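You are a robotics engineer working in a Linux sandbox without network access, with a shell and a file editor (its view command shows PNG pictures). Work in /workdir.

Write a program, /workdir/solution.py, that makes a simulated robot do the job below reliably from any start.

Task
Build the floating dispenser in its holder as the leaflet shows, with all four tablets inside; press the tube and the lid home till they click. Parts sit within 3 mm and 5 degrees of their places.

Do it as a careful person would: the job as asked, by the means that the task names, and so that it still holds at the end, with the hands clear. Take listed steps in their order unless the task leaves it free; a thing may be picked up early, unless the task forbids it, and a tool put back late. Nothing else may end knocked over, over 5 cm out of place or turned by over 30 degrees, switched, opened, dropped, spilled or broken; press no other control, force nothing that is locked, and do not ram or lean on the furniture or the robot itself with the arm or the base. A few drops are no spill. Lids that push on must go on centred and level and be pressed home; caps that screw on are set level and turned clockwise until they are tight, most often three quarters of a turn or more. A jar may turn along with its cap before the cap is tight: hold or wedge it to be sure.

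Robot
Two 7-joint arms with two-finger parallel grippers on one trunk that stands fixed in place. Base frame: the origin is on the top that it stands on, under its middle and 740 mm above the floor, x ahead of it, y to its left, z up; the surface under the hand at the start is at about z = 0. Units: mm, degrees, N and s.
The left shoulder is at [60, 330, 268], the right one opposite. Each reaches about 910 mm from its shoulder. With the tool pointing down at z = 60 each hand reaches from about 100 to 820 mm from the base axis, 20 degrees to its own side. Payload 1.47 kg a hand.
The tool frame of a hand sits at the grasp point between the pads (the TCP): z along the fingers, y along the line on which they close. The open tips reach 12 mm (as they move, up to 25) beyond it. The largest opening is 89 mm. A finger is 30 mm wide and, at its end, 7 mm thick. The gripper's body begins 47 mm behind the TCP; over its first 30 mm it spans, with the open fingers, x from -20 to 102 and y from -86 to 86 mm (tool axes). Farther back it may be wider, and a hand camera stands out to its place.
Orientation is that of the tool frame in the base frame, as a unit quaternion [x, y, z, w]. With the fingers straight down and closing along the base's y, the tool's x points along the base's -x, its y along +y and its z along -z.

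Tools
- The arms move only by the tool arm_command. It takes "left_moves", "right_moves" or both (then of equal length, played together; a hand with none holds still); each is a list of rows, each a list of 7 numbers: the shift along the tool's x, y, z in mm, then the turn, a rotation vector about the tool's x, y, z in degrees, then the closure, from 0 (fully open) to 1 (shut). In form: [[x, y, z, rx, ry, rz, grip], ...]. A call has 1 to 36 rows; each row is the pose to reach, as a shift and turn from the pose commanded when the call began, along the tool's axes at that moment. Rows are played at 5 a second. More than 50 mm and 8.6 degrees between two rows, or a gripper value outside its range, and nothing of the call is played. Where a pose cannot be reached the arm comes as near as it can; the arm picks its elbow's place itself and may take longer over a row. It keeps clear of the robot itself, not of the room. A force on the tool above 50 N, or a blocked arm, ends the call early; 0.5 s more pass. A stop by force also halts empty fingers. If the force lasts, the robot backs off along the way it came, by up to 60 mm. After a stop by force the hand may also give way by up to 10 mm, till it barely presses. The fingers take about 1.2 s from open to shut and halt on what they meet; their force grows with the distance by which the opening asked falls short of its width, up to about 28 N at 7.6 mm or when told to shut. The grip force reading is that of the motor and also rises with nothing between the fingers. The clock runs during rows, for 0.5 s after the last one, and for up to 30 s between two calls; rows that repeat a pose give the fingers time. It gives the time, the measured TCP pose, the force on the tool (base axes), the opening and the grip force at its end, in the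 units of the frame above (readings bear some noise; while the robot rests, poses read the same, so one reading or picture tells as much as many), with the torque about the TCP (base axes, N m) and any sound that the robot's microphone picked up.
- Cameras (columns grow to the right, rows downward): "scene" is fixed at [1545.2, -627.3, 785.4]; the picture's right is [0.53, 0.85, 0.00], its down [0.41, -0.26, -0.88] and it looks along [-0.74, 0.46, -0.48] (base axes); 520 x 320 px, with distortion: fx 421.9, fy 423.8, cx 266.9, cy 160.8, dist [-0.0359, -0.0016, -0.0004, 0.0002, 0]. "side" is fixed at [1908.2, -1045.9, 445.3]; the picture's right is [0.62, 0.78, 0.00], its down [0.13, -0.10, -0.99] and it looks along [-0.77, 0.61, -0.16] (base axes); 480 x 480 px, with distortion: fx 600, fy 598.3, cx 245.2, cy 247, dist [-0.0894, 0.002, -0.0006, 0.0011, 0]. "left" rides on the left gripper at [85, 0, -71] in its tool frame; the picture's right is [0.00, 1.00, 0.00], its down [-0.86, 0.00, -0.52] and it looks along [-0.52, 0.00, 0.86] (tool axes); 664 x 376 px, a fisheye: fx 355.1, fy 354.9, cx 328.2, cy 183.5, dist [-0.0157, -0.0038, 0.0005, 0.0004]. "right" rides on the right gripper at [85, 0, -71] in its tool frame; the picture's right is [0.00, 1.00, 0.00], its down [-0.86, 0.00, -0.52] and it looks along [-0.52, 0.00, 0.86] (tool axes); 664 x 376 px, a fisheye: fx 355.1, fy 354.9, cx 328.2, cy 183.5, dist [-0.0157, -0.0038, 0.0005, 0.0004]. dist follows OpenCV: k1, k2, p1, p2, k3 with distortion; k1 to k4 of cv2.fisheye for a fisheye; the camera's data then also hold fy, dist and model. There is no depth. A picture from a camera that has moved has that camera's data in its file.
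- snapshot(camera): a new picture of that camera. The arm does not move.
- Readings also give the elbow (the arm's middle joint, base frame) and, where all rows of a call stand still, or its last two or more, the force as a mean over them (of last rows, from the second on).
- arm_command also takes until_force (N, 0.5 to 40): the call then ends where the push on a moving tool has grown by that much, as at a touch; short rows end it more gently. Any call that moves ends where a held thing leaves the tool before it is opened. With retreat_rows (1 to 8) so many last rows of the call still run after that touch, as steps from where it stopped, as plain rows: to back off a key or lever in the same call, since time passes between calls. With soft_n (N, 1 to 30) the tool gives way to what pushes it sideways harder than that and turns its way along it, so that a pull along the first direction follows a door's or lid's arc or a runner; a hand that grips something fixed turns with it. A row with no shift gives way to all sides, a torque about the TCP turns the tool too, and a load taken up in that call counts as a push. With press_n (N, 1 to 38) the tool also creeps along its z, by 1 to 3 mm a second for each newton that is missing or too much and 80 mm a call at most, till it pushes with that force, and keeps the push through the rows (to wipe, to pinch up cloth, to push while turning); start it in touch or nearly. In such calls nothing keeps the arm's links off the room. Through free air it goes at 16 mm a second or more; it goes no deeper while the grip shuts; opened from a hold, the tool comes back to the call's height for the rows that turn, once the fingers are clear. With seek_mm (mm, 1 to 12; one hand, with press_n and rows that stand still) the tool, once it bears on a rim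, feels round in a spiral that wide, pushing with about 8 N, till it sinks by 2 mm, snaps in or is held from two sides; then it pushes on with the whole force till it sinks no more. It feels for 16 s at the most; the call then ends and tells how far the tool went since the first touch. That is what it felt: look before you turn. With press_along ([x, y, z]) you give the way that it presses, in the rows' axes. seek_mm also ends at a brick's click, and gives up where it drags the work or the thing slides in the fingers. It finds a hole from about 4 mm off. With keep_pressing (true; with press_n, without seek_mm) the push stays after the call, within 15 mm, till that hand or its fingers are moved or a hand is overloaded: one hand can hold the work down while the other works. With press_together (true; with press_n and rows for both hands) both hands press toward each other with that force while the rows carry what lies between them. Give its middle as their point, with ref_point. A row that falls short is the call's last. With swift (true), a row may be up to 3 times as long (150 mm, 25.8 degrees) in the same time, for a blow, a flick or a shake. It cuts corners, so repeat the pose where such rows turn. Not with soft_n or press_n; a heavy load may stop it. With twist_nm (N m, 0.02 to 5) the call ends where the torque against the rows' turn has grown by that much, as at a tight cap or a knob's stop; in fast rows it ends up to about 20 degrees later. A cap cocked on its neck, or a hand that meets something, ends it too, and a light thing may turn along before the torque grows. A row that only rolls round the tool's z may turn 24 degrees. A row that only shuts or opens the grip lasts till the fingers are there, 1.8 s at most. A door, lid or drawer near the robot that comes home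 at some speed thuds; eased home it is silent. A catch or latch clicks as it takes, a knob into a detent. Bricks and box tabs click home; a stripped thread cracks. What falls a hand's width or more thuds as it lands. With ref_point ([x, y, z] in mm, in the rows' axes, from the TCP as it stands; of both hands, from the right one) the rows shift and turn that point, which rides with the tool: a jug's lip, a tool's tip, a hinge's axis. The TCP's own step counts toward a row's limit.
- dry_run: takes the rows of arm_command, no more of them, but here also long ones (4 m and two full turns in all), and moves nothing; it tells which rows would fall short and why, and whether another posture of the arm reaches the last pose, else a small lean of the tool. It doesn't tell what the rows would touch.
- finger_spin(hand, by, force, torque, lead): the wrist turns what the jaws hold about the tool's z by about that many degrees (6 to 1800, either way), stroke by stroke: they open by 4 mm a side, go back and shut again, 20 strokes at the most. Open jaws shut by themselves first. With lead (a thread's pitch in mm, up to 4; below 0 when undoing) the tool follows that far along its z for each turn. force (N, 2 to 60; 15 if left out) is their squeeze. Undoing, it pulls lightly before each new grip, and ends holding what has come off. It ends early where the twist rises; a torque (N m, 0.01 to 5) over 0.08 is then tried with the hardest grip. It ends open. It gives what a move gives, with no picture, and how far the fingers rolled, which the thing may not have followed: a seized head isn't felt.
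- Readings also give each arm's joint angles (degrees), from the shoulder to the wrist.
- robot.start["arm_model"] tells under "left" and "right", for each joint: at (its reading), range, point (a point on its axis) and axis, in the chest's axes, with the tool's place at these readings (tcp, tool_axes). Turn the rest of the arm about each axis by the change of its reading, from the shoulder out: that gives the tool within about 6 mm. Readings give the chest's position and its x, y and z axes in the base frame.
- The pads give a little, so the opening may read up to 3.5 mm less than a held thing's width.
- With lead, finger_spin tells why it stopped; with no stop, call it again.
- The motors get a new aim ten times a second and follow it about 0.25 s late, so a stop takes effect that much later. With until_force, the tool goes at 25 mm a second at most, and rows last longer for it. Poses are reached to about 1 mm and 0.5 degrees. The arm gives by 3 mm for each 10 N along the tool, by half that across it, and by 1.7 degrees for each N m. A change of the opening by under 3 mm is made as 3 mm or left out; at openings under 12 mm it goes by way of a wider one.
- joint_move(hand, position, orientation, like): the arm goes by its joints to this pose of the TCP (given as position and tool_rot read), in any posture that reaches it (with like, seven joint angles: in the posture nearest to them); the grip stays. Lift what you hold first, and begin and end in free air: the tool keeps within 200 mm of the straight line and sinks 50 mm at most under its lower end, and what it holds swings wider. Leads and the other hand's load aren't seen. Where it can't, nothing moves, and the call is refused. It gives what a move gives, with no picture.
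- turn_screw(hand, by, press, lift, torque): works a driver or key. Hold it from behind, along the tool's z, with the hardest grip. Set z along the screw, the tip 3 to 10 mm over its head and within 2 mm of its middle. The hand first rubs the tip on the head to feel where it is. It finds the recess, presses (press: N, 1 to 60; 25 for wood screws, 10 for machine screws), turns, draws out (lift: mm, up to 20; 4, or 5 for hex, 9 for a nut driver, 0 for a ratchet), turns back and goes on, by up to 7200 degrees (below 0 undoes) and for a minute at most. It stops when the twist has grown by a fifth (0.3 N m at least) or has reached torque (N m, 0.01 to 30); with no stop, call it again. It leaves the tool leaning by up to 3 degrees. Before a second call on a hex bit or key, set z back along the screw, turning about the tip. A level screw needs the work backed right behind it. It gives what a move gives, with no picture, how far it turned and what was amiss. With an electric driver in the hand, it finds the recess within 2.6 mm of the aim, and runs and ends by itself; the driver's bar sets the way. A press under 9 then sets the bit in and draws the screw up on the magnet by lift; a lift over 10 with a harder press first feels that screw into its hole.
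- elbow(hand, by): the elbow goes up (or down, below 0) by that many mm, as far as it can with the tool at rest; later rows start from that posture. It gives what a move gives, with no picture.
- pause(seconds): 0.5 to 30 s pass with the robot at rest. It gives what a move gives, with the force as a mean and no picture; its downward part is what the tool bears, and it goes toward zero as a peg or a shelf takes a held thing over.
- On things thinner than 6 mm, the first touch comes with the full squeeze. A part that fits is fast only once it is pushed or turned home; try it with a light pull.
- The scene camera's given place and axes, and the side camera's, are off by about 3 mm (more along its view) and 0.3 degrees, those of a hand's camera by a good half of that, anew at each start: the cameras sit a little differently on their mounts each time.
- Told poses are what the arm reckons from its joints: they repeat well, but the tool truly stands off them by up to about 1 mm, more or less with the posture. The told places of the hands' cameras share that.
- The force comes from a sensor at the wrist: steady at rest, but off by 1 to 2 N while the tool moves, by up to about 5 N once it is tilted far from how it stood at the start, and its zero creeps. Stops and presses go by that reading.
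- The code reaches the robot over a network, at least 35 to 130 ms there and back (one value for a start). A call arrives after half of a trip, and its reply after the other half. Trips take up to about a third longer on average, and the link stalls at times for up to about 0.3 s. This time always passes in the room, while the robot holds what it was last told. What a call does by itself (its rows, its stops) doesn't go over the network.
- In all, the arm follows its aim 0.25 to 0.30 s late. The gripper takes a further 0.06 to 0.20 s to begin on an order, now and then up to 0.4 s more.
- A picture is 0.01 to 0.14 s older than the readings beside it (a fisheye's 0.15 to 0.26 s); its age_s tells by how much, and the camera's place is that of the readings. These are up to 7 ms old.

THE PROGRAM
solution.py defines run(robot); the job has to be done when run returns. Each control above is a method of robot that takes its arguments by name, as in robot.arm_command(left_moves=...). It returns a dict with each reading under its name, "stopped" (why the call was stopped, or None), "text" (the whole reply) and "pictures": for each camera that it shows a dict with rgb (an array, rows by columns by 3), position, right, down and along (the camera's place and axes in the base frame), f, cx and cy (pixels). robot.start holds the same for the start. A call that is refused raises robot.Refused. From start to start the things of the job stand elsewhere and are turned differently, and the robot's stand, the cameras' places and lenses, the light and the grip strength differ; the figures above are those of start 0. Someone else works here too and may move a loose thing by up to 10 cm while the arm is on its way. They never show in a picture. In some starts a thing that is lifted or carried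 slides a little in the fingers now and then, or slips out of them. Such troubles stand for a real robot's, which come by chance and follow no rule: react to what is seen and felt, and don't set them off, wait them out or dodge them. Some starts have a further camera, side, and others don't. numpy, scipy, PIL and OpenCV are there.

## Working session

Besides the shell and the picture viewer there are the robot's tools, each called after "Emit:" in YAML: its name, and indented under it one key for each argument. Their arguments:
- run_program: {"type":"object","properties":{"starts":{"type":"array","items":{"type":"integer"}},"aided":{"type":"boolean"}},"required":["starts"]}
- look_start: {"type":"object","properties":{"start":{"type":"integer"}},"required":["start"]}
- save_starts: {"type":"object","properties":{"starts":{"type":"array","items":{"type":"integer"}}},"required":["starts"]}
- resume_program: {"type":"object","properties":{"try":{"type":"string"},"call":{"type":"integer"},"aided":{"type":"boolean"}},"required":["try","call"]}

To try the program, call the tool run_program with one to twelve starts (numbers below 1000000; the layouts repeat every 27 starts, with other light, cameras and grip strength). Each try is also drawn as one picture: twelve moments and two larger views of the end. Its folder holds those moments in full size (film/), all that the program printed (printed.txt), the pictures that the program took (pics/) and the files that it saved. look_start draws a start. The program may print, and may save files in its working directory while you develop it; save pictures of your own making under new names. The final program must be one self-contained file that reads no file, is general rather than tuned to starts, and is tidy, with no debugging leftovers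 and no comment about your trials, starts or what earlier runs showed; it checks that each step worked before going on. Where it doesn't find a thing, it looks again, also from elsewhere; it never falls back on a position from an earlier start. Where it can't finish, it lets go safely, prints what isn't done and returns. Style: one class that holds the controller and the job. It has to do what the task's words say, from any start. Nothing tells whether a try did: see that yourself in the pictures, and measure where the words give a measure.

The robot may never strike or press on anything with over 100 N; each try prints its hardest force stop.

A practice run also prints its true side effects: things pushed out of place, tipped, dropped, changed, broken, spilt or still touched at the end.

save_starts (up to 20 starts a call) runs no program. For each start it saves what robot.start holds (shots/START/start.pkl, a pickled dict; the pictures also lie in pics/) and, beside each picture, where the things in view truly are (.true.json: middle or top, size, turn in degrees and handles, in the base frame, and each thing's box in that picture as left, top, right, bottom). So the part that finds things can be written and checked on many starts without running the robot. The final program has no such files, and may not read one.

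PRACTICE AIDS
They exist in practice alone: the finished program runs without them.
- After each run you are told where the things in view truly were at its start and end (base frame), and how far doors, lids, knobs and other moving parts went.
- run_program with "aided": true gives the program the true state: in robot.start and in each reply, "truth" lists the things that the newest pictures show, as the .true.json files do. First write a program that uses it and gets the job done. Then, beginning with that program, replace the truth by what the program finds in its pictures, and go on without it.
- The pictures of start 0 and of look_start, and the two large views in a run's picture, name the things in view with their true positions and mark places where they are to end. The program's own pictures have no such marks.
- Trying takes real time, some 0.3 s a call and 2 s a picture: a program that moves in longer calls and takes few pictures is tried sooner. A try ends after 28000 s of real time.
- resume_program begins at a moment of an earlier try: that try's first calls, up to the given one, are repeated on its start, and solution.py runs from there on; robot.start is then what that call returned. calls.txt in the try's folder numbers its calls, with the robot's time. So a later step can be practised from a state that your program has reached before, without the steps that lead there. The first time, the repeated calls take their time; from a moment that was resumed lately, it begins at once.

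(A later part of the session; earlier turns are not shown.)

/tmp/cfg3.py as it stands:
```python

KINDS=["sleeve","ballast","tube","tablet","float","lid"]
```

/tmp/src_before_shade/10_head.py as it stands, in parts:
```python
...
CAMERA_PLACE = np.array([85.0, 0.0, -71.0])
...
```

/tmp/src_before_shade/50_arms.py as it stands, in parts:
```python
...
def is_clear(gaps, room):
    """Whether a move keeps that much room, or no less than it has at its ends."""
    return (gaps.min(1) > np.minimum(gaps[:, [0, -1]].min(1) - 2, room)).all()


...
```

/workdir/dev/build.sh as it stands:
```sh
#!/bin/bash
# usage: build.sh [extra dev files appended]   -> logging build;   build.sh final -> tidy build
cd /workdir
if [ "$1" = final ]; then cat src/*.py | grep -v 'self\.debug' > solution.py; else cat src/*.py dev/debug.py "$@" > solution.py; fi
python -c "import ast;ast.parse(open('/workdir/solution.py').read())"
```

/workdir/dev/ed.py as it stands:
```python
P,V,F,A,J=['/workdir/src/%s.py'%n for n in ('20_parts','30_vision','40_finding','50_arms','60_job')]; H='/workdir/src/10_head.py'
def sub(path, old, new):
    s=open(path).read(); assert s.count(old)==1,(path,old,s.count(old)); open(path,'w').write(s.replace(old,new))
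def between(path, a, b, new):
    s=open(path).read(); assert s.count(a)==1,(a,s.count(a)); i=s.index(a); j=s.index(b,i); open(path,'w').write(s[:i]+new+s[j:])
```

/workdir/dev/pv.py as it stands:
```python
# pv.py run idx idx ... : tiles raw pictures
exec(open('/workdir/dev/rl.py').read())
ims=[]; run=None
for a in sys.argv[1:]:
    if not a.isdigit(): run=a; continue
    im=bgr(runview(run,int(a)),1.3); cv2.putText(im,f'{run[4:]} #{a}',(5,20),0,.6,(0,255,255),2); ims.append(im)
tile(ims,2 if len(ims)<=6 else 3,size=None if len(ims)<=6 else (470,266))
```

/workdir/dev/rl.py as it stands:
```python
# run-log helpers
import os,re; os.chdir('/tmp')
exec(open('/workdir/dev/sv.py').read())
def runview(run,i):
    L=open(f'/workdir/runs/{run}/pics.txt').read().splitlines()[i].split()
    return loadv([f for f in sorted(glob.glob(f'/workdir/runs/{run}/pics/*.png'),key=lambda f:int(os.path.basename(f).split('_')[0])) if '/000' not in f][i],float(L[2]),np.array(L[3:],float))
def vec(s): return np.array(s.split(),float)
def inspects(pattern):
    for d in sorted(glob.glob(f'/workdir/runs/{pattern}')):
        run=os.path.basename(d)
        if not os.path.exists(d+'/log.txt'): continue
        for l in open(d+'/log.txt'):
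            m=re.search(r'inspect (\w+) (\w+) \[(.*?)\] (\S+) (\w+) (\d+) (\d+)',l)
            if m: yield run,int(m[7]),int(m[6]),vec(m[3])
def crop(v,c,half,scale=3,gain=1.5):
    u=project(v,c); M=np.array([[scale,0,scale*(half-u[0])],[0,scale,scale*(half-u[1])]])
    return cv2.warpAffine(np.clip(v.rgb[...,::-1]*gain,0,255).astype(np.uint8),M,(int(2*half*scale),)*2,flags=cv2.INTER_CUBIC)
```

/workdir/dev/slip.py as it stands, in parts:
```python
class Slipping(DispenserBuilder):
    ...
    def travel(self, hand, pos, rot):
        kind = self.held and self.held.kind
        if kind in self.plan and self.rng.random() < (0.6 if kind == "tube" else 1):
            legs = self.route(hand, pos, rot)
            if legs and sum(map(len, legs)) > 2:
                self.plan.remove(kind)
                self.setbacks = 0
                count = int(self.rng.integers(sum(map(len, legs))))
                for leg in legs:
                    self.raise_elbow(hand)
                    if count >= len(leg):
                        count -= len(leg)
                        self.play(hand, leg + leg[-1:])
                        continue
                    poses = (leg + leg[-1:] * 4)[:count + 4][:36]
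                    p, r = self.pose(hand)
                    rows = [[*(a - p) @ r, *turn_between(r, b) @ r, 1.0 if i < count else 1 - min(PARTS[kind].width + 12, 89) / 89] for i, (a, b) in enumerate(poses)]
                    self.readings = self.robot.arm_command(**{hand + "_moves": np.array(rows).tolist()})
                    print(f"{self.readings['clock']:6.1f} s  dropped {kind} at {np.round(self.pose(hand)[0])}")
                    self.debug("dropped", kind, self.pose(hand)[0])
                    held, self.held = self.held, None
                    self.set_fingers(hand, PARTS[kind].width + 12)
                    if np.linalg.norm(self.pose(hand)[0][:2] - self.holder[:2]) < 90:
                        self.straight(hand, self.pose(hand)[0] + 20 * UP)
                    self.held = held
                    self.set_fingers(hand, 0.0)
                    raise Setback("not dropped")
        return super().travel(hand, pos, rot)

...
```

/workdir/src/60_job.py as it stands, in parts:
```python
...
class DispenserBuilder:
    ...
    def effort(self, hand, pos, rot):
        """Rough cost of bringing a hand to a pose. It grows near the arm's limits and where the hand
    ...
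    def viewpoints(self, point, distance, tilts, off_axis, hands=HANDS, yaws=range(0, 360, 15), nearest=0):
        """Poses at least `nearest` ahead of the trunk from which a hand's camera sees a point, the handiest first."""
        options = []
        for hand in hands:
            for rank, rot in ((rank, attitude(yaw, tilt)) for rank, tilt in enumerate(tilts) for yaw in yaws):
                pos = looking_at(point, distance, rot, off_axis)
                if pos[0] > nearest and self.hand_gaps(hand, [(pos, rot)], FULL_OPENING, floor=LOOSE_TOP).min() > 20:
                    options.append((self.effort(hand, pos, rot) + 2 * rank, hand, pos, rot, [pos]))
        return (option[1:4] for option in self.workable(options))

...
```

```bash
cd /workdir; awk '$1>850 && $1<1130' runs/065_start4/log.txt | cut -c1-170; echo; awk '$1>995' runs/065_start7/log.txt | cut -c1-150;  echo; awk '$1>930' runs/065_start12/log.txt | cut -c1-150; grep -h -E "ARMGAP|Traceback" runs/06[35]*/log.txt
```

```text
 854.7  . dropped float [279.   51.  233.6]
 859.2  . slip None [279.2  51.  253.4] 0.0
 859.2 s  setback: the float slipped out of the fingers
 864.5  . inspect left tube [280.12  50.55  92.81] 0.64 float 8 127 False
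 869.0  . inspect left tube [279.72  50.98  92.64] 0.65 float 8 128 False
 871.5  . inspect left tube [279.61  51.15  92.76] 0.68 float 8 129 False
 871.5 s  setback: the float is not seen in its place
 906.4  . fallen float 5 134
 916.9  . inspect left tube [279.03  50.15  92.66] 0.7 tablet 7 137 True 1.3 [0.5] True
 923.8  . locate float [484.7  181.38  19.  ] [-1.75  2.11  0.  ] 0.0 0.0 0.23 0.41 [] 0.0 138
 923.8 s  setback: the float is not where or as it was seen
 947.9  . locate float [487.81 183.94  19.  ] [ 4.85 -9.91  0.  ] 0.0 0.0 0.18 0.0 [] 0.0 144
 947.9 s  setback: the float is not where or as it was seen
1035.6 s  setback: no float is on the table
1045.0  . inspect right tube [280.3   49.43  92.57] 0.5 float 8 163 False
1047.3  . inspect right tube [280.66  50.15  93.31] 0.61 float 8 164 False
1051.0  . inspect right tube [280.98  50.31  92.46] 0.53 float 8 165 False
1051.0 s  setback: the float is not seen in its place
1089.3  . fallen float 5 170

 995.9  . held lid [-1.39  0.95 19.11] [-1.27  0.95  0.21] -0.75 0.78 52.6 143
 999.1  . dropped lid [501.  -21.8 212.4]
1003.6  . slip None [500.7 -21.8 231.5] 0.0
1003.6 s  setback: the lid slipped out of the fingers
1007.7  . inspect left lid [505.7  -24.05 150.92] 0.36 lid 9 144 False
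1009.4  . inspect left lid [504.37 -25.56 150.81] 0.31 lid 9 145 False
1013.4  . inspect left lid [505.53 -17.42 150.87] 0.35 lid 9 146 False
1013.4 s  setback: the lid is not seen in its place
1059.5  . fallen lid 5 151 [405.88  20.66   5.97] [ 0.01 -0.09  1.  ] 0.66 12.21 False
1072.2  . locate lid [409.64  19.17   8.5 ] [3.67 0.25 0.  ] 0.0 180.0 0.18 0.0 [] 0.0 154
1076.6  . locate lid [409.57  18.82   8.5 ] [ 2.44 -0.61  0.  ] 0.0 180.0 0.19 0.0 [] 0.0 156
1080.9  . locate lid [409.48  19.72   8.5 ] [ 2.21 -0.27  0.  ] 0.0 180.0 0.16 0.0 [] 0.0 158
1085.1  . locate lid [409.47  21.11   8.5 ] [2.78 0.94 0.  ] 0.0 180.0 0.14 0.0 [] 0.0 160
1089.3  . locate lid [409.81  18.99   8.5 ] [ 3.25 -0.89  0.  ] 0.0 180.0 0.18 0.0 [] 0.0 162
1089.3 s  setback: the lid did not come to hand
1130.0  . fallen lid 4 166 [408.65  19.66   7.95] [-0.08 -0.    1.  ] 0.59 8.9 False
1143.6  . locate lid [409.85  19.25   8.5 ] [ 3.23 -0.91  0.  ] 0.0 180.0 0.22 0.0 [] 0.0 168
1149.1  . locate lid [416.43  16.09   8.5 ] [ 8.75 -3.56  0.  ] 0.0 0.0 0.15 0.0 [] 0.0 170
1157.1  . locate lid [409.98  19.11   8.5 ] [ 3.27 -1.02  0.  ] 0.0 180.0 0.19 0.0 [] 0.0 172
1162.2  . locate lid [413.7   12.24   8.5 ] [ 6.12 -6.9   0.  ] 0.0 0.0 0.18 0.0 [] 0.0 174
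1171.3  . locate lid [409.56  18.74   8.5 ] [ 3.05 -1.11  0.  ] 0.0 180.0 0.18 0.0 [] 0.0 176
1171.3 s  setback: the lid did not come to hand
1204.5  . fallen lid 4 180
1210.3  . locate lid [409.29  21.22   8.5 ] [2.42 0.66 0.  ] 0.0 180.0 0.17 0.0 [] 0.0 182
1214.6  . locate lid [409.    19.27   8.5 ] [ 2.03 -1.37  0.  ] 0.0 180.0 0.2 0.0 [] 0.0 184
1219.1  . locate lid [409.26  19.75   8.5 ] [ 2.56 -1.77  0.  ] 0.0 180.0 0.22 0.0 [] 0.0 186
1223.3  . locate lid [409.22  19.     8.5 ] [ 2.61 -1.99  0.  ] 0.0 180.0 0.18 0.0 [] 0.0 188
1227.6  . locate lid [409.03  19.63   8.5 ] [ 2.31 -0.89  0.  ] 0.0 180.0 0.19 0.0 [] 0.0 190
1227.6 s  setback: the lid did not come to hand
1264.0  . fallen lid 4 194 [408.56  19.22   7.7 ] [-0.07  0.04  1.  ] 0.64 9.06 False
1275.0  . locate lid [416.56  15.04   8.5 ] [ 8.8  -4.22  0.  ] 0.0 0.0 0.12 0.0 [] 0.0 196
1280.2  . locate lid [409.69  19.08   8.5 ] [ 2.8  -0.42  0.  ] 0.0 180.0 0.21 0.0 [] 0.0 198
1287.1  . locate lid [417.57  13.65   8.5 ] [ 9.72 -5.73  0.  ] 0.0 0.0 0.19 0.0 [] 0.0 200
1291.4  . locate lid [409.39  18.58   8.5 ] [ 2.73 -1.46  0.  ] 0.0 180.0 0.19 0.0 [] 0.0 202
1295.6  . locate lid [409.44  18.79   8.5 ] [ 2.67 -1.82  0.  ] 0.0 180.0 0.23 0.0 [] 0.0 204
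1295.6 s  setback: the lid did not come to hand
1342.3  . fallen lid 5 209 [408.23  18.93   7.62] [-0.11  0.02  0.99] 0.64 9.19 False
1353.5  . locate lid [407.61  20.01   8.5 ] [-0.34  0.23  0.  ] 0.0 180.0 0.91 0.94 [] 0.0 211
1371.5  . locate lid [407.17  20.1    8.5 ] [-0.53  0.05  0.  ] 180.0 180.0 0.53 0.94 [] 1.0 212
1379.0  . grip lid 52.3 24.9 [0.32 0.7  0.16] tilt -56.0
1380.6  . held lid [-9.85 -0.02 14.59] [ 2.47 -0.02 -1.97] 119.49 0.51 52.3 213
1388.3  . held lid [-11.61  -0.02  15.02] [-1.76  0.    0.43] 120.09 0.53 52.3 214
1393.1  . put lid True [0.36 1.11 0.92] 90.0
1400.9  . locate lid [302.64  25.54  26.4 ] [-0.27  1.09  0.  ] 90.0 90.0 0.94 0.93 [0. 0.] 1.0 215
1403.5  . locate lid [303.56  24.59  26.4 ] [-0.02  0.66  0.  ] 90.0 90.0 0.8 0.95 [0. 0.] 1.0 216
1411.0  . grip lid 52.6 26.0 [-0.01  0.07 -0.82] tilt 20.0
1412.4  . held lid [-11.64   0.27  13.29] [ 0.75  0.27 -0.11] -69.51 0.77 52.6 217
1421.6  . held lid [-13.49   0.28  13.86] [-1.85  0.01  0.58] -65.31 0.87 52.3 218
1426.5  . put lid True [ 0.07  0.2  -2.55] 0.0
1434.8  . inspect right tube [500.08 -20.56  94.07] 0.58 float 8 219 True
1439.0  . locate lid [300.94  98.49   8.5 ] [-0.76 -0.13  0.  ] 0.0 0.0 0.68 0.92 [0. 0.] 1.0 220
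1446.1  . grip lid 52.6 25.4 [ 0.36  0.31 -0.48] tilt 0.0
1447.7  . held lid [ 0.11 -0.14 18.97] [-0.25 -0.14  0.77] -0.71 0.76 52.6 221
1452.3  . held lid [-0.11  0.03 19.39] [-0.22  0.18  0.43] -2.38 0.62 52.6 222
1459.8  . down lid [0.93 0.13 0.22] [-0.1 -0.2  0.6] True
1461.4  . heard : snap
1461.4  . press 12 [503.1 -20.1 169. ] [-2.3 -2.4 12.3] True
1463.0  . eased [501.4 -20.5 169.2] [1.2 0.1 2.6] True
1468.1  . inspect right lid [500.47 -20.45 151.33] 1.0 lid 9 223 True
1468.1 s  the lid is in

 933.0  . dropped lid [ 328.3 -152.5  211.7]
 937.4  . slip None [ 329.  -152.6  232.4] 0.0
 937.4 s  setback: the lid slipped out of the fingers
 941.1  . inspect left lid [ 323.5 -152.6  150.9] 0.31 lid 9 133 True
 945.5  . inspect left lid [ 323.73 -151.68  150.96] 0.24 lid 9 134 True
 950.3  . inspect left lid [ 323.15 -154.25  150.96] 0.19 lid 9 135 True
 950.3 s  setback: the lid is not seen in its place
 979.0  . fallen lid 5 140 [ 322.22 -152.2   143.74] [-0.07  0.07  0.99] 0.34 -12.28 True
1103.4 s  setback: no lid is on the table
1109.3  . inspect left lid [ 324.07 -152.21  150.87] 0.26 lid 9 164 True
1111.0  . inspect left lid [ 323.68 -151.4   150.9 ] 0.19 lid 9 165 True
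1113.2  . inspect left lid [ 328.37 -151.36  150.88] 0.31 lid 9 166 False
1113.2 s  setback: the lid is not seen in its place
1134.8  . fallen lid 4 170 [ 321.15 -151.88  159.29] [-0.37 -0.03  0.93] 0.66 -4.44 True
1144.6  . refit [ 320.96 -151.53  159.31] [-0.39 -0.02  0.92] 0.67 171
1150.0  . grip lid 52.8 27.0 [-0.14 -1.07  0.49] tilt 14.0
1151.2  . held lid [-2.49  0.18 21.24] [-0.38  0.18  0.08] -8.41 0.79 52.8 172
1156.0  . held lid [ 0.81 -0.04 25.27] [ 3.3  -0.22  4.03] -2.3 0.75 52.4 173
1160.7  . put lid True [-0.52  0.36 -0.02] 0.0
1169.8  . inspect left tube [ 329.58 -150.76   92.94] 0.48 float 8 174 True
1172.9  . locate lid [324.47  49.8    8.5 ] [-0.19 -0.92  0.  ] 0.0 0.0 0.73 0.93 [0. 0.] 1.0 175
1179.9  . grip lid 52.8 27.6 [ 0.13 -0.5   0.32] tilt 0.0
1181.5  . held lid [-0.76  0.1  19.47] [-0.45  0.1   0.47] -0.3 0.74 52.8 176
1186.6  . held lid [-0.67  0.01 18.69] [ 0.09 -0.09 -0.78] -0.04 0.8 52.8 177
1193.7  . down lid [ 0.27 -0.84  1.81] [-0.1  1.   2. ] True
1195.3  . heard : snap
1195.3  . press 12 [ 329.9 -152.5  170.3] [-1.6  3.4 10.9] True
1196.9  . eased [ 329.8 -151.4  170.3] [0.1 0.4 0.7] True
1202.1  . inspect left lid [ 330.2  -149.79  151.91] 1.0 lid 9 178 True
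1202.1 s  the lid is in
 192.1  . ARMGAP left -0.82 [-69.7 -69.9  97.2 157.   -6.  -42.3  78.7]
```

```bash
cd /workdir; python dev/pv.py 065_start4 137 138 065_start7 153 154 210 211; grep -l ARMGAP runs/06[35]*/log.txt; grep -h -B6 -A6 ARMGAP runs/06[35]*/log.txt | cut -c1-200
```

```text
runs/063_start198/log.txt
 166.7  . locate tube [617.62 117.37  27.3 ] [-2.4   1.75  0.  ] 85.0 85.0 0.7 0.9 [] 0.37 25
 173.2  . grip tube 44.0 26.5 [-0.49 -0.58  0.68] tilt 10.0
 174.6  . held tube [-28.68   0.21  20.87] [1.11 0.21 0.81] -72.15 0.62 44.0 26
 181.0  . refused left [-47.7 -42.4  55.3 147.2 -36.3 -18.4  66.7] [  20.22  -20.9     0.    136.94 -108.95   20.14  116.28]
 184.0  . held tube [-28.59   0.58  20.73] [ 0.09  0.37 -0.14] -71.8 0.58 44.0 27
 188.6  . put tube True [ 0.36 -0.78  2.26] 0.0
 192.1  . ARMGAP left -0.82 [-69.7 -69.9  97.2 157.   -6.  -42.3  78.7]
 194.6  . inspect left sleeve [598.83 -19.54  40.81] 0.53 ballast 2 28 True
 197.8  . locate tube [595.24 148.83  62.5 ] [-1.32  0.48  0.  ] 0.0 0.0 0.75 0.91 [0. 0.] 1.0 29
 204.7  . grip tube 43.5 27.1 [ 0.26 -0.03  0.11] tilt 0.0
 206.3  . held tube [-1.01  0.23 38.79] [-0.84  0.23  1.79] -0.12 0.72 43.5 30
 208.2  . held tube [-0.94  0.34 38.42] [ 0.07  0.1  -0.37] 0.01 0.7 43.5 31
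 216.3  . down tube [ 0.62 -0.9  -0.72] [-0.7 -0.3  0.8] True
```

View /workdir/dev/a.png

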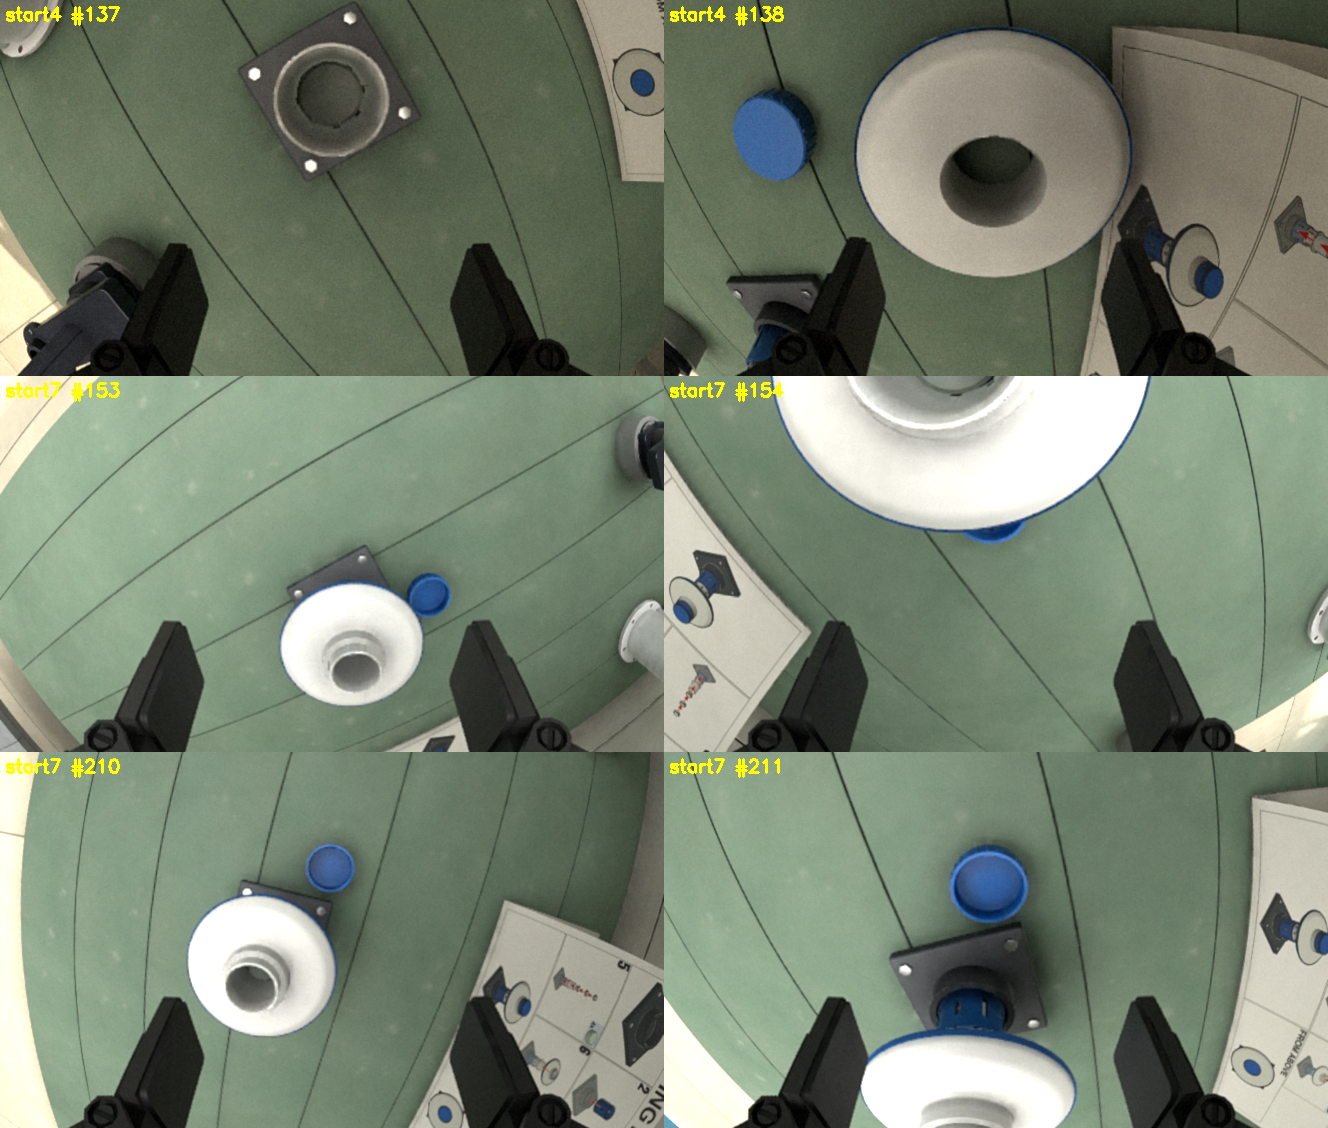

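```bash
cd /workdir; sed -n 1,101p src/50_arms.py; sed -n 272,278p src/60_job.py; grep -c refused runs/06[235]*/log.txt | grep -v ":0"
```

```text
# ------------------------------------------------------------------------------------------
# Arm postures and free space
# ------------------------------------------------------------------------------------------
def arm_chain(model, readings):
    """An arm's joints in the base frame."""
    chest, chest_axes = np.array(readings["chest position"], float), np.array(readings["chest axes"], float)
    axes = unit(np.array(model["axis"], float) @ chest_axes)
    cross = np.array([np.cross(np.eye(3), axis) for axis in axes])
    return SimpleNamespace(
        zero=np.array(model["at"], float), limits=np.array(model["range"], float), axes=axes, cross=cross,
        square=cross @ cross, points=np.array(model["point"], float) @ chest_axes + chest,
        tcp=np.array(model["tcp"], float) @ chest_axes + chest,
        rot=(np.array(model["tool_axes"], float) @ chest_axes).T)


def forward(chain, angles):
    """Tool position and orientation, and each joint's place and axis."""
    change = np.radians(angles - chain.zero)[:, None, None]
    turns = np.eye(3) + np.sin(change) * chain.cross + (1 - np.cos(change)) * chain.square
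    rot, shift, points, axes = np.eye(3), np.zeros(3), np.empty((7, 3)), np.empty((7, 3))
    for index in range(7):
        points[index], axes[index] = rot @ chain.points[index] + shift, rot @ chain.axes[index]
        rot = rot @ turns[index]
        shift = points[index] - rot @ chain.points[index]
    return rot @ chain.tcp + shift, rot @ chain.rot, points, axes


def follow(chain, angles, pos, rot, elbow_up=False):
    """The joint angles that the arm takes on moving to a pose, or None if it can't get there."""
    for _ in range(25 if elbow_up else 6):
        tcp, now, points, axes = forward(chain, angles)
        error = np.concatenate([(pos - tcp) / 300, np.radians(turn_between(now, rot))])
        jacobian = np.vstack([np.cross(axes, tcp - points).T / 300, axes.T])
        if elbow_up:
            error, jacobian = np.append(error, -np.radians(angles[2])), np.vstack([jacobian, np.eye(7)[2]])
        if np.linalg.norm(error) < 2e-3:
            inside = (angles > chain.limits[:, 0] + 5).all() and (angles < chain.limits[:, 1] - 5).all()
            return angles if inside and angles[3] > STRAIGHTEST_ELBOW else None
        step = np.degrees(jacobian.T @ np.linalg.solve(jacobian @ jacobian.T + 1e-5 * np.eye(len(error)), error))
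        angles = angles + step / max(1.0, abs(step).max() / 25)
    return None


def polar(chain, hand, pos, rot):
    """A pose as azimuth about the shoulder, radius, height, wrist roll and tilt."""
    offset, (yaw, tilt) = pos - chain.points[0], yaw_and_tilt(rot)
    azimuth = heading(offset)
    return np.array([azimuth, np.hypot(*offset[:2]), pos[2], SIDE[hand] * (yaw - azimuth) % 360, tilt])


def cartesian(chain, hand, place):
    azimuth, radius, height, roll, tilt = place
    pos = chain.points[0] * [1, 1, 0] + radius * level(azimuth) + height * UP
    return pos, attitude(azimuth + SIDE[hand] * roll, tilt)


def natural_posture(chain, hand, pos, rot):
    """Joint angles for a pose with the elbow up, or None."""
    azimuth, _, _, roll, _ = polar(chain, hand, pos, rot)
    return follow(chain, np.array([-SIDE[hand] * azimuth, 10, 0, 110, 0, 60, roll - 180.0]), pos, rot, True)


def ways_between(begin, end):
    """Lines through polar places from one to another: the direct one, then ever wider detours."""
    yield begin, end
    top = max(begin[2], end[2])
    for height in (top, top + 50, 240, top + 110, 310, top + 200):
        for widest, nearest, farthest, lean in ((180, 0, 999, 1), (180, 300, 560, 1), (50, 400, 520, 1),
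                                                (50, 380, 480, 0), (180, 520, 560, 0)):
            yield begin, *(np.array([np.clip(each[0], -widest, widest), np.clip(each[1], nearest, farthest), height,
                                     each[3], each[4] * lean]) for each in (begin, end)), end


def sweep(chain, hand, begin, end):
    """Poses a row apart on the line between two polar places."""
    change = end - begin
    length = np.linalg.norm([np.radians(change[0]) * max(begin[1], end[1]), change[1], change[2]])
    rotation = np.hypot(change[0] + SIDE[hand] * change[3], change[4])
    count = int(np.ceil(max(length / ROW_SHIFT, rotation / ROW_TURN) - 0.01))
    return [cartesian(chain, hand, begin + change * step / count) for step in range(1, count + 1)]


def hand_balls(opening):
    """The fingers and the rest of the hand as balls (x, y, z, radius) in the tool frame."""
    tip, half = tip_reach(opening), opening / 2
    fingers = [(x, side * (half + 3.5), tip - back, 4) for side in (-1, 1) for x in (-11, 0, 11) for back in (4, 14)]
    fingers += [(x, side * (half + 7), tip - back, 8) for side in (-1, 1) for x in (-8, 8) for back in (27, 42)]
    body = [(0, side * (half + 22), z, 20) for side in (-1, 1) for z in (-45, -68)]
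    body += [(0, y, -88, 38) for y in (-25, 25)] + [(0, 0, -130, 48), (0, 0, -180, 52), (55, 0, -110, 20)]
    body += [(84, y, z, 21) for y in (-14, 14) for z in (-68, -85)]
    return np.array(fingers, float), np.array(body, float)


def arm_balls(chain, angles):
    """The upper arm, the elbow's housings, the forearm and the wrist as balls."""
    _, _, points, axes = forward(chain, angles)
    shoulder, elbow, wrist = points[1], points[3], points[5]
    shares = np.linspace(0, 1, 6)[1:, None]
    centres = [shoulder + shares * (elbow - shoulder), elbow + shares * (wrist - elbow),
               elbow + 70 * axes[3], elbow - 45 * axes[3], wrist + 40 * axes[5], wrist - 40 * axes[5], points[6]]
    return np.column_stack([np.vstack(centres), [75] * 5 + [85, 80, 70, 60, 60] + [50] * 5])
        """Rough cost of bringing a hand to a pose. It grows near the arm's limits and where the hand
        was held up before, and after setbacks it is blurred so that other choices get their turn."""
        now, then = (polar(self.chains[hand], hand, *pose) for pose in (self.pose(hand), (pos, rot)))
        strain = (max(0.0, abs(then[3] - 180) - 135) / 10 + max(0.0, abs(then[1] - 440) - 150) / 50
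                  + max(0.0, -SIDE[hand] * then[0] - 55) / 10)
        strain += 5 * sum(other == hand and np.linalg.norm(place - pos) < 100
                          and np.linalg.norm(turn_between(facing, rot)) < 35 for other, place, facing in self.barred)
runs/063_start198/log.txt:1
runs/065_start6/log.txt:1
```

```bash
cd /workdir; cat > /tmp/e3.py <<'E'
exec(open('/workdir/dev/ed.py').read())
sub(J,'''        """Poses at least `nearest` ahead of the trunk from which a hand's camera sees a point, the handiest first."""
        options = []
        for hand in hands:
''','''        """Poses at least `nearest` ahead of the trunk from which a hand's camera looks at a point. Those
        that are handy and have nothing in the line of sight come first."""
        options = []
        for hand in hands:
            obstacles = self.obstacles(hand)
''')
sub(J,'''                    options.append((self.effort(hand, pos, rot) + 2 * rank, hand, pos, rot, [pos]))
''','''                    sight = np.linspace(point, pos + rot @ CAMERA_PLACE, 24)
                    hidden = not is_clear(np.array([gap(sight) for gap in obstacles]), 15)
                    options.append((self.effort(hand, pos, rot) + 2 * rank + 6 * hidden, hand, pos, rot, [pos]))
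''')
E
python /tmp/e3.py; cat dev/mockall.sh; bash dev/mockall.sh 2>&1 | tail -30
```

```text
cd /workdir; (python dev/mock.py $(seq 1 13) > /tmp/m1.txt 2>&1 &  python dev/mock.py $(seq 14 27) > /tmp/m2.txt 2>&1; wait); cat /tmp/m1.txt /tmp/m2.txt | grep -v '^Done' | cut -c1-230
1 11s clock 374 calls 198 jm 31 sleR balL tubL-40 tubL tabL tabL tabL tabL+28 tabL lidL floL lidR
2 14s clock 423 calls 218 jm 33 sleR balR tabR-28 lidR+14 tubL-30 tubL tabL tabL tabR tabR+14 tabR floL lidR
setback: the tube can't be taken where it is
3 11s clock 346 calls 185 jm 27 sleR balR tubR-5 tubR+35 tubR tabR tabR tabR tabR floL lidL
4 14s clock 443 calls 231 jm 43 sleR+28 sleR balR-28 balR tubL+30 tubL tabL tabL tabL tabR lidR floL lidL
5 6s clock 323 calls 177 jm 25 sleR balR tubR-20 tubR tabR tabR tabR tabR floL lidL
6 9s clock 370 calls 198 jm 34 sleR balR lidR-28 tubR+20 tubR tabR tabR tabR tabR+42 tabR floR lidR
7 9s clock 354 calls 191 jm 29 sleR balR tubR+20 tubR tabR tabR tabL tabR+14 tabR floR lidL
8 11s clock 363 calls 195 jm 29 sleR balR tabR+14 tubR+10 tubL tabL tabL tabL tabL floL+28 floL lidL
9 12s clock 387 calls 205 jm 26 sleR balR tabL-14 lidL-28 tubL+10 tubL tabL tabL tabR tabR+28 tabR floR lidR
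10 11s clock 412 calls 215 jm 40 sleR balR tabR+28 lidR-42 tubR-40 tubR tabR tabR tabR tabR+28 tabR floR lidR
11 8s clock 361 calls 197 jm 35 sleR balR tabR+28 lidR+28 tubR+30 tubR tabR tabR tabR tabR floR lidR
12 8s clock 388 calls 199 jm 37 sleR balR tubL+30 tubL tabL tabL tabR tabL floR lidL
setback: the holder is out of this hand's reach
13 19s clock 457 calls 244 jm 40 sleR+14 sleR balR tabR+28 tubR-30 tubR tabR tabR tabR tabL floL+42 floR lidL lidL
14 11s clock 371 calls 198 jm 34 sleR+28 sleR balR tubR-50 tubR tabR tabR tabR tabR-42 tabR floR lidR
15 11s clock 392 calls 205 jm 33 sleR balL tubL tubL tabL tabL tabR tabR+28 tabR floL lidL+28 lidL
16 8s clock 386 calls 204 jm 28 sleL balL-28 balL tubL-20 tubL+20 tubL tabL tabL tabL tabL floR lidR
17 7s clock 314 calls 173 jm 25 sleR balR tubL-40 tubR tabR tabR tabR tabR floR lidR
18 12s clock 403 calls 215 jm 34 sleR balL+14 balL tabL+14 tubL+30 tubL tabL tabL tabL tabR lidR floR lidR
19 7s clock 314 calls 171 jm 25 sleR balR tubR-50 tubR tabR tabR tabR tabR floR lidL
20 8s clock 341 calls 178 jm 26 sleL balR tubL+30 tubL tabL tabL tabL tabR floR lidR
21 10s clock 366 calls 195 jm 32 sleR+14 sleR balR tabR tubR+30 tubR tabR tabR tabR tabR floL lidL
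22 6s clock 327 calls 176 jm 30 sleR balL tubL-10 tubL tabL tabL tabL tabR floR lidR
23 10s clock 382 calls 199 jm 36 sleR+28 sleL balL tubL-50 tubL tabL tabL tabL tabR floL lidL
24 12s clock 381 calls 203 jm 36 sleR balR+14 balR lidR+28 tubR+20 tubR tabR tabR tabR tabR floL lidR
25 11s clock 406 calls 214 jm 39 sleR balR tabL+28 tabR-14 tubR tubR tabR tabR tabR tabR floR lidR-42 lidR
26 9s clock 363 calls 196 jm 27 sleR balR tubR-50 tubR tubR tabR tabR tabR tabR+28 tabL floL lidL
27 8s clock 346 calls 186 jm 21 sleR balR tabR-14 tabR-14 tubR-40 tubR tabR tabR tabR tabL floR lidR
```

```bash
cd /workdir; printf '\nKINDS=["sleeve","ballast","tube","tablet","tablet","float","float","lid"]\n' > /tmp/cfg3.py; sed -i 's/(0.6 if kind == "tube" else 1)/0.7/' dev/slip.py; sed -i 's/^                    print(f"{self.readings\[.clock.\]:6.1f} s  dropped.*$//' dev/slip.py; bash dev/build.sh /tmp/cfg3.py dev/slip.py
```

```text
(no output)
```

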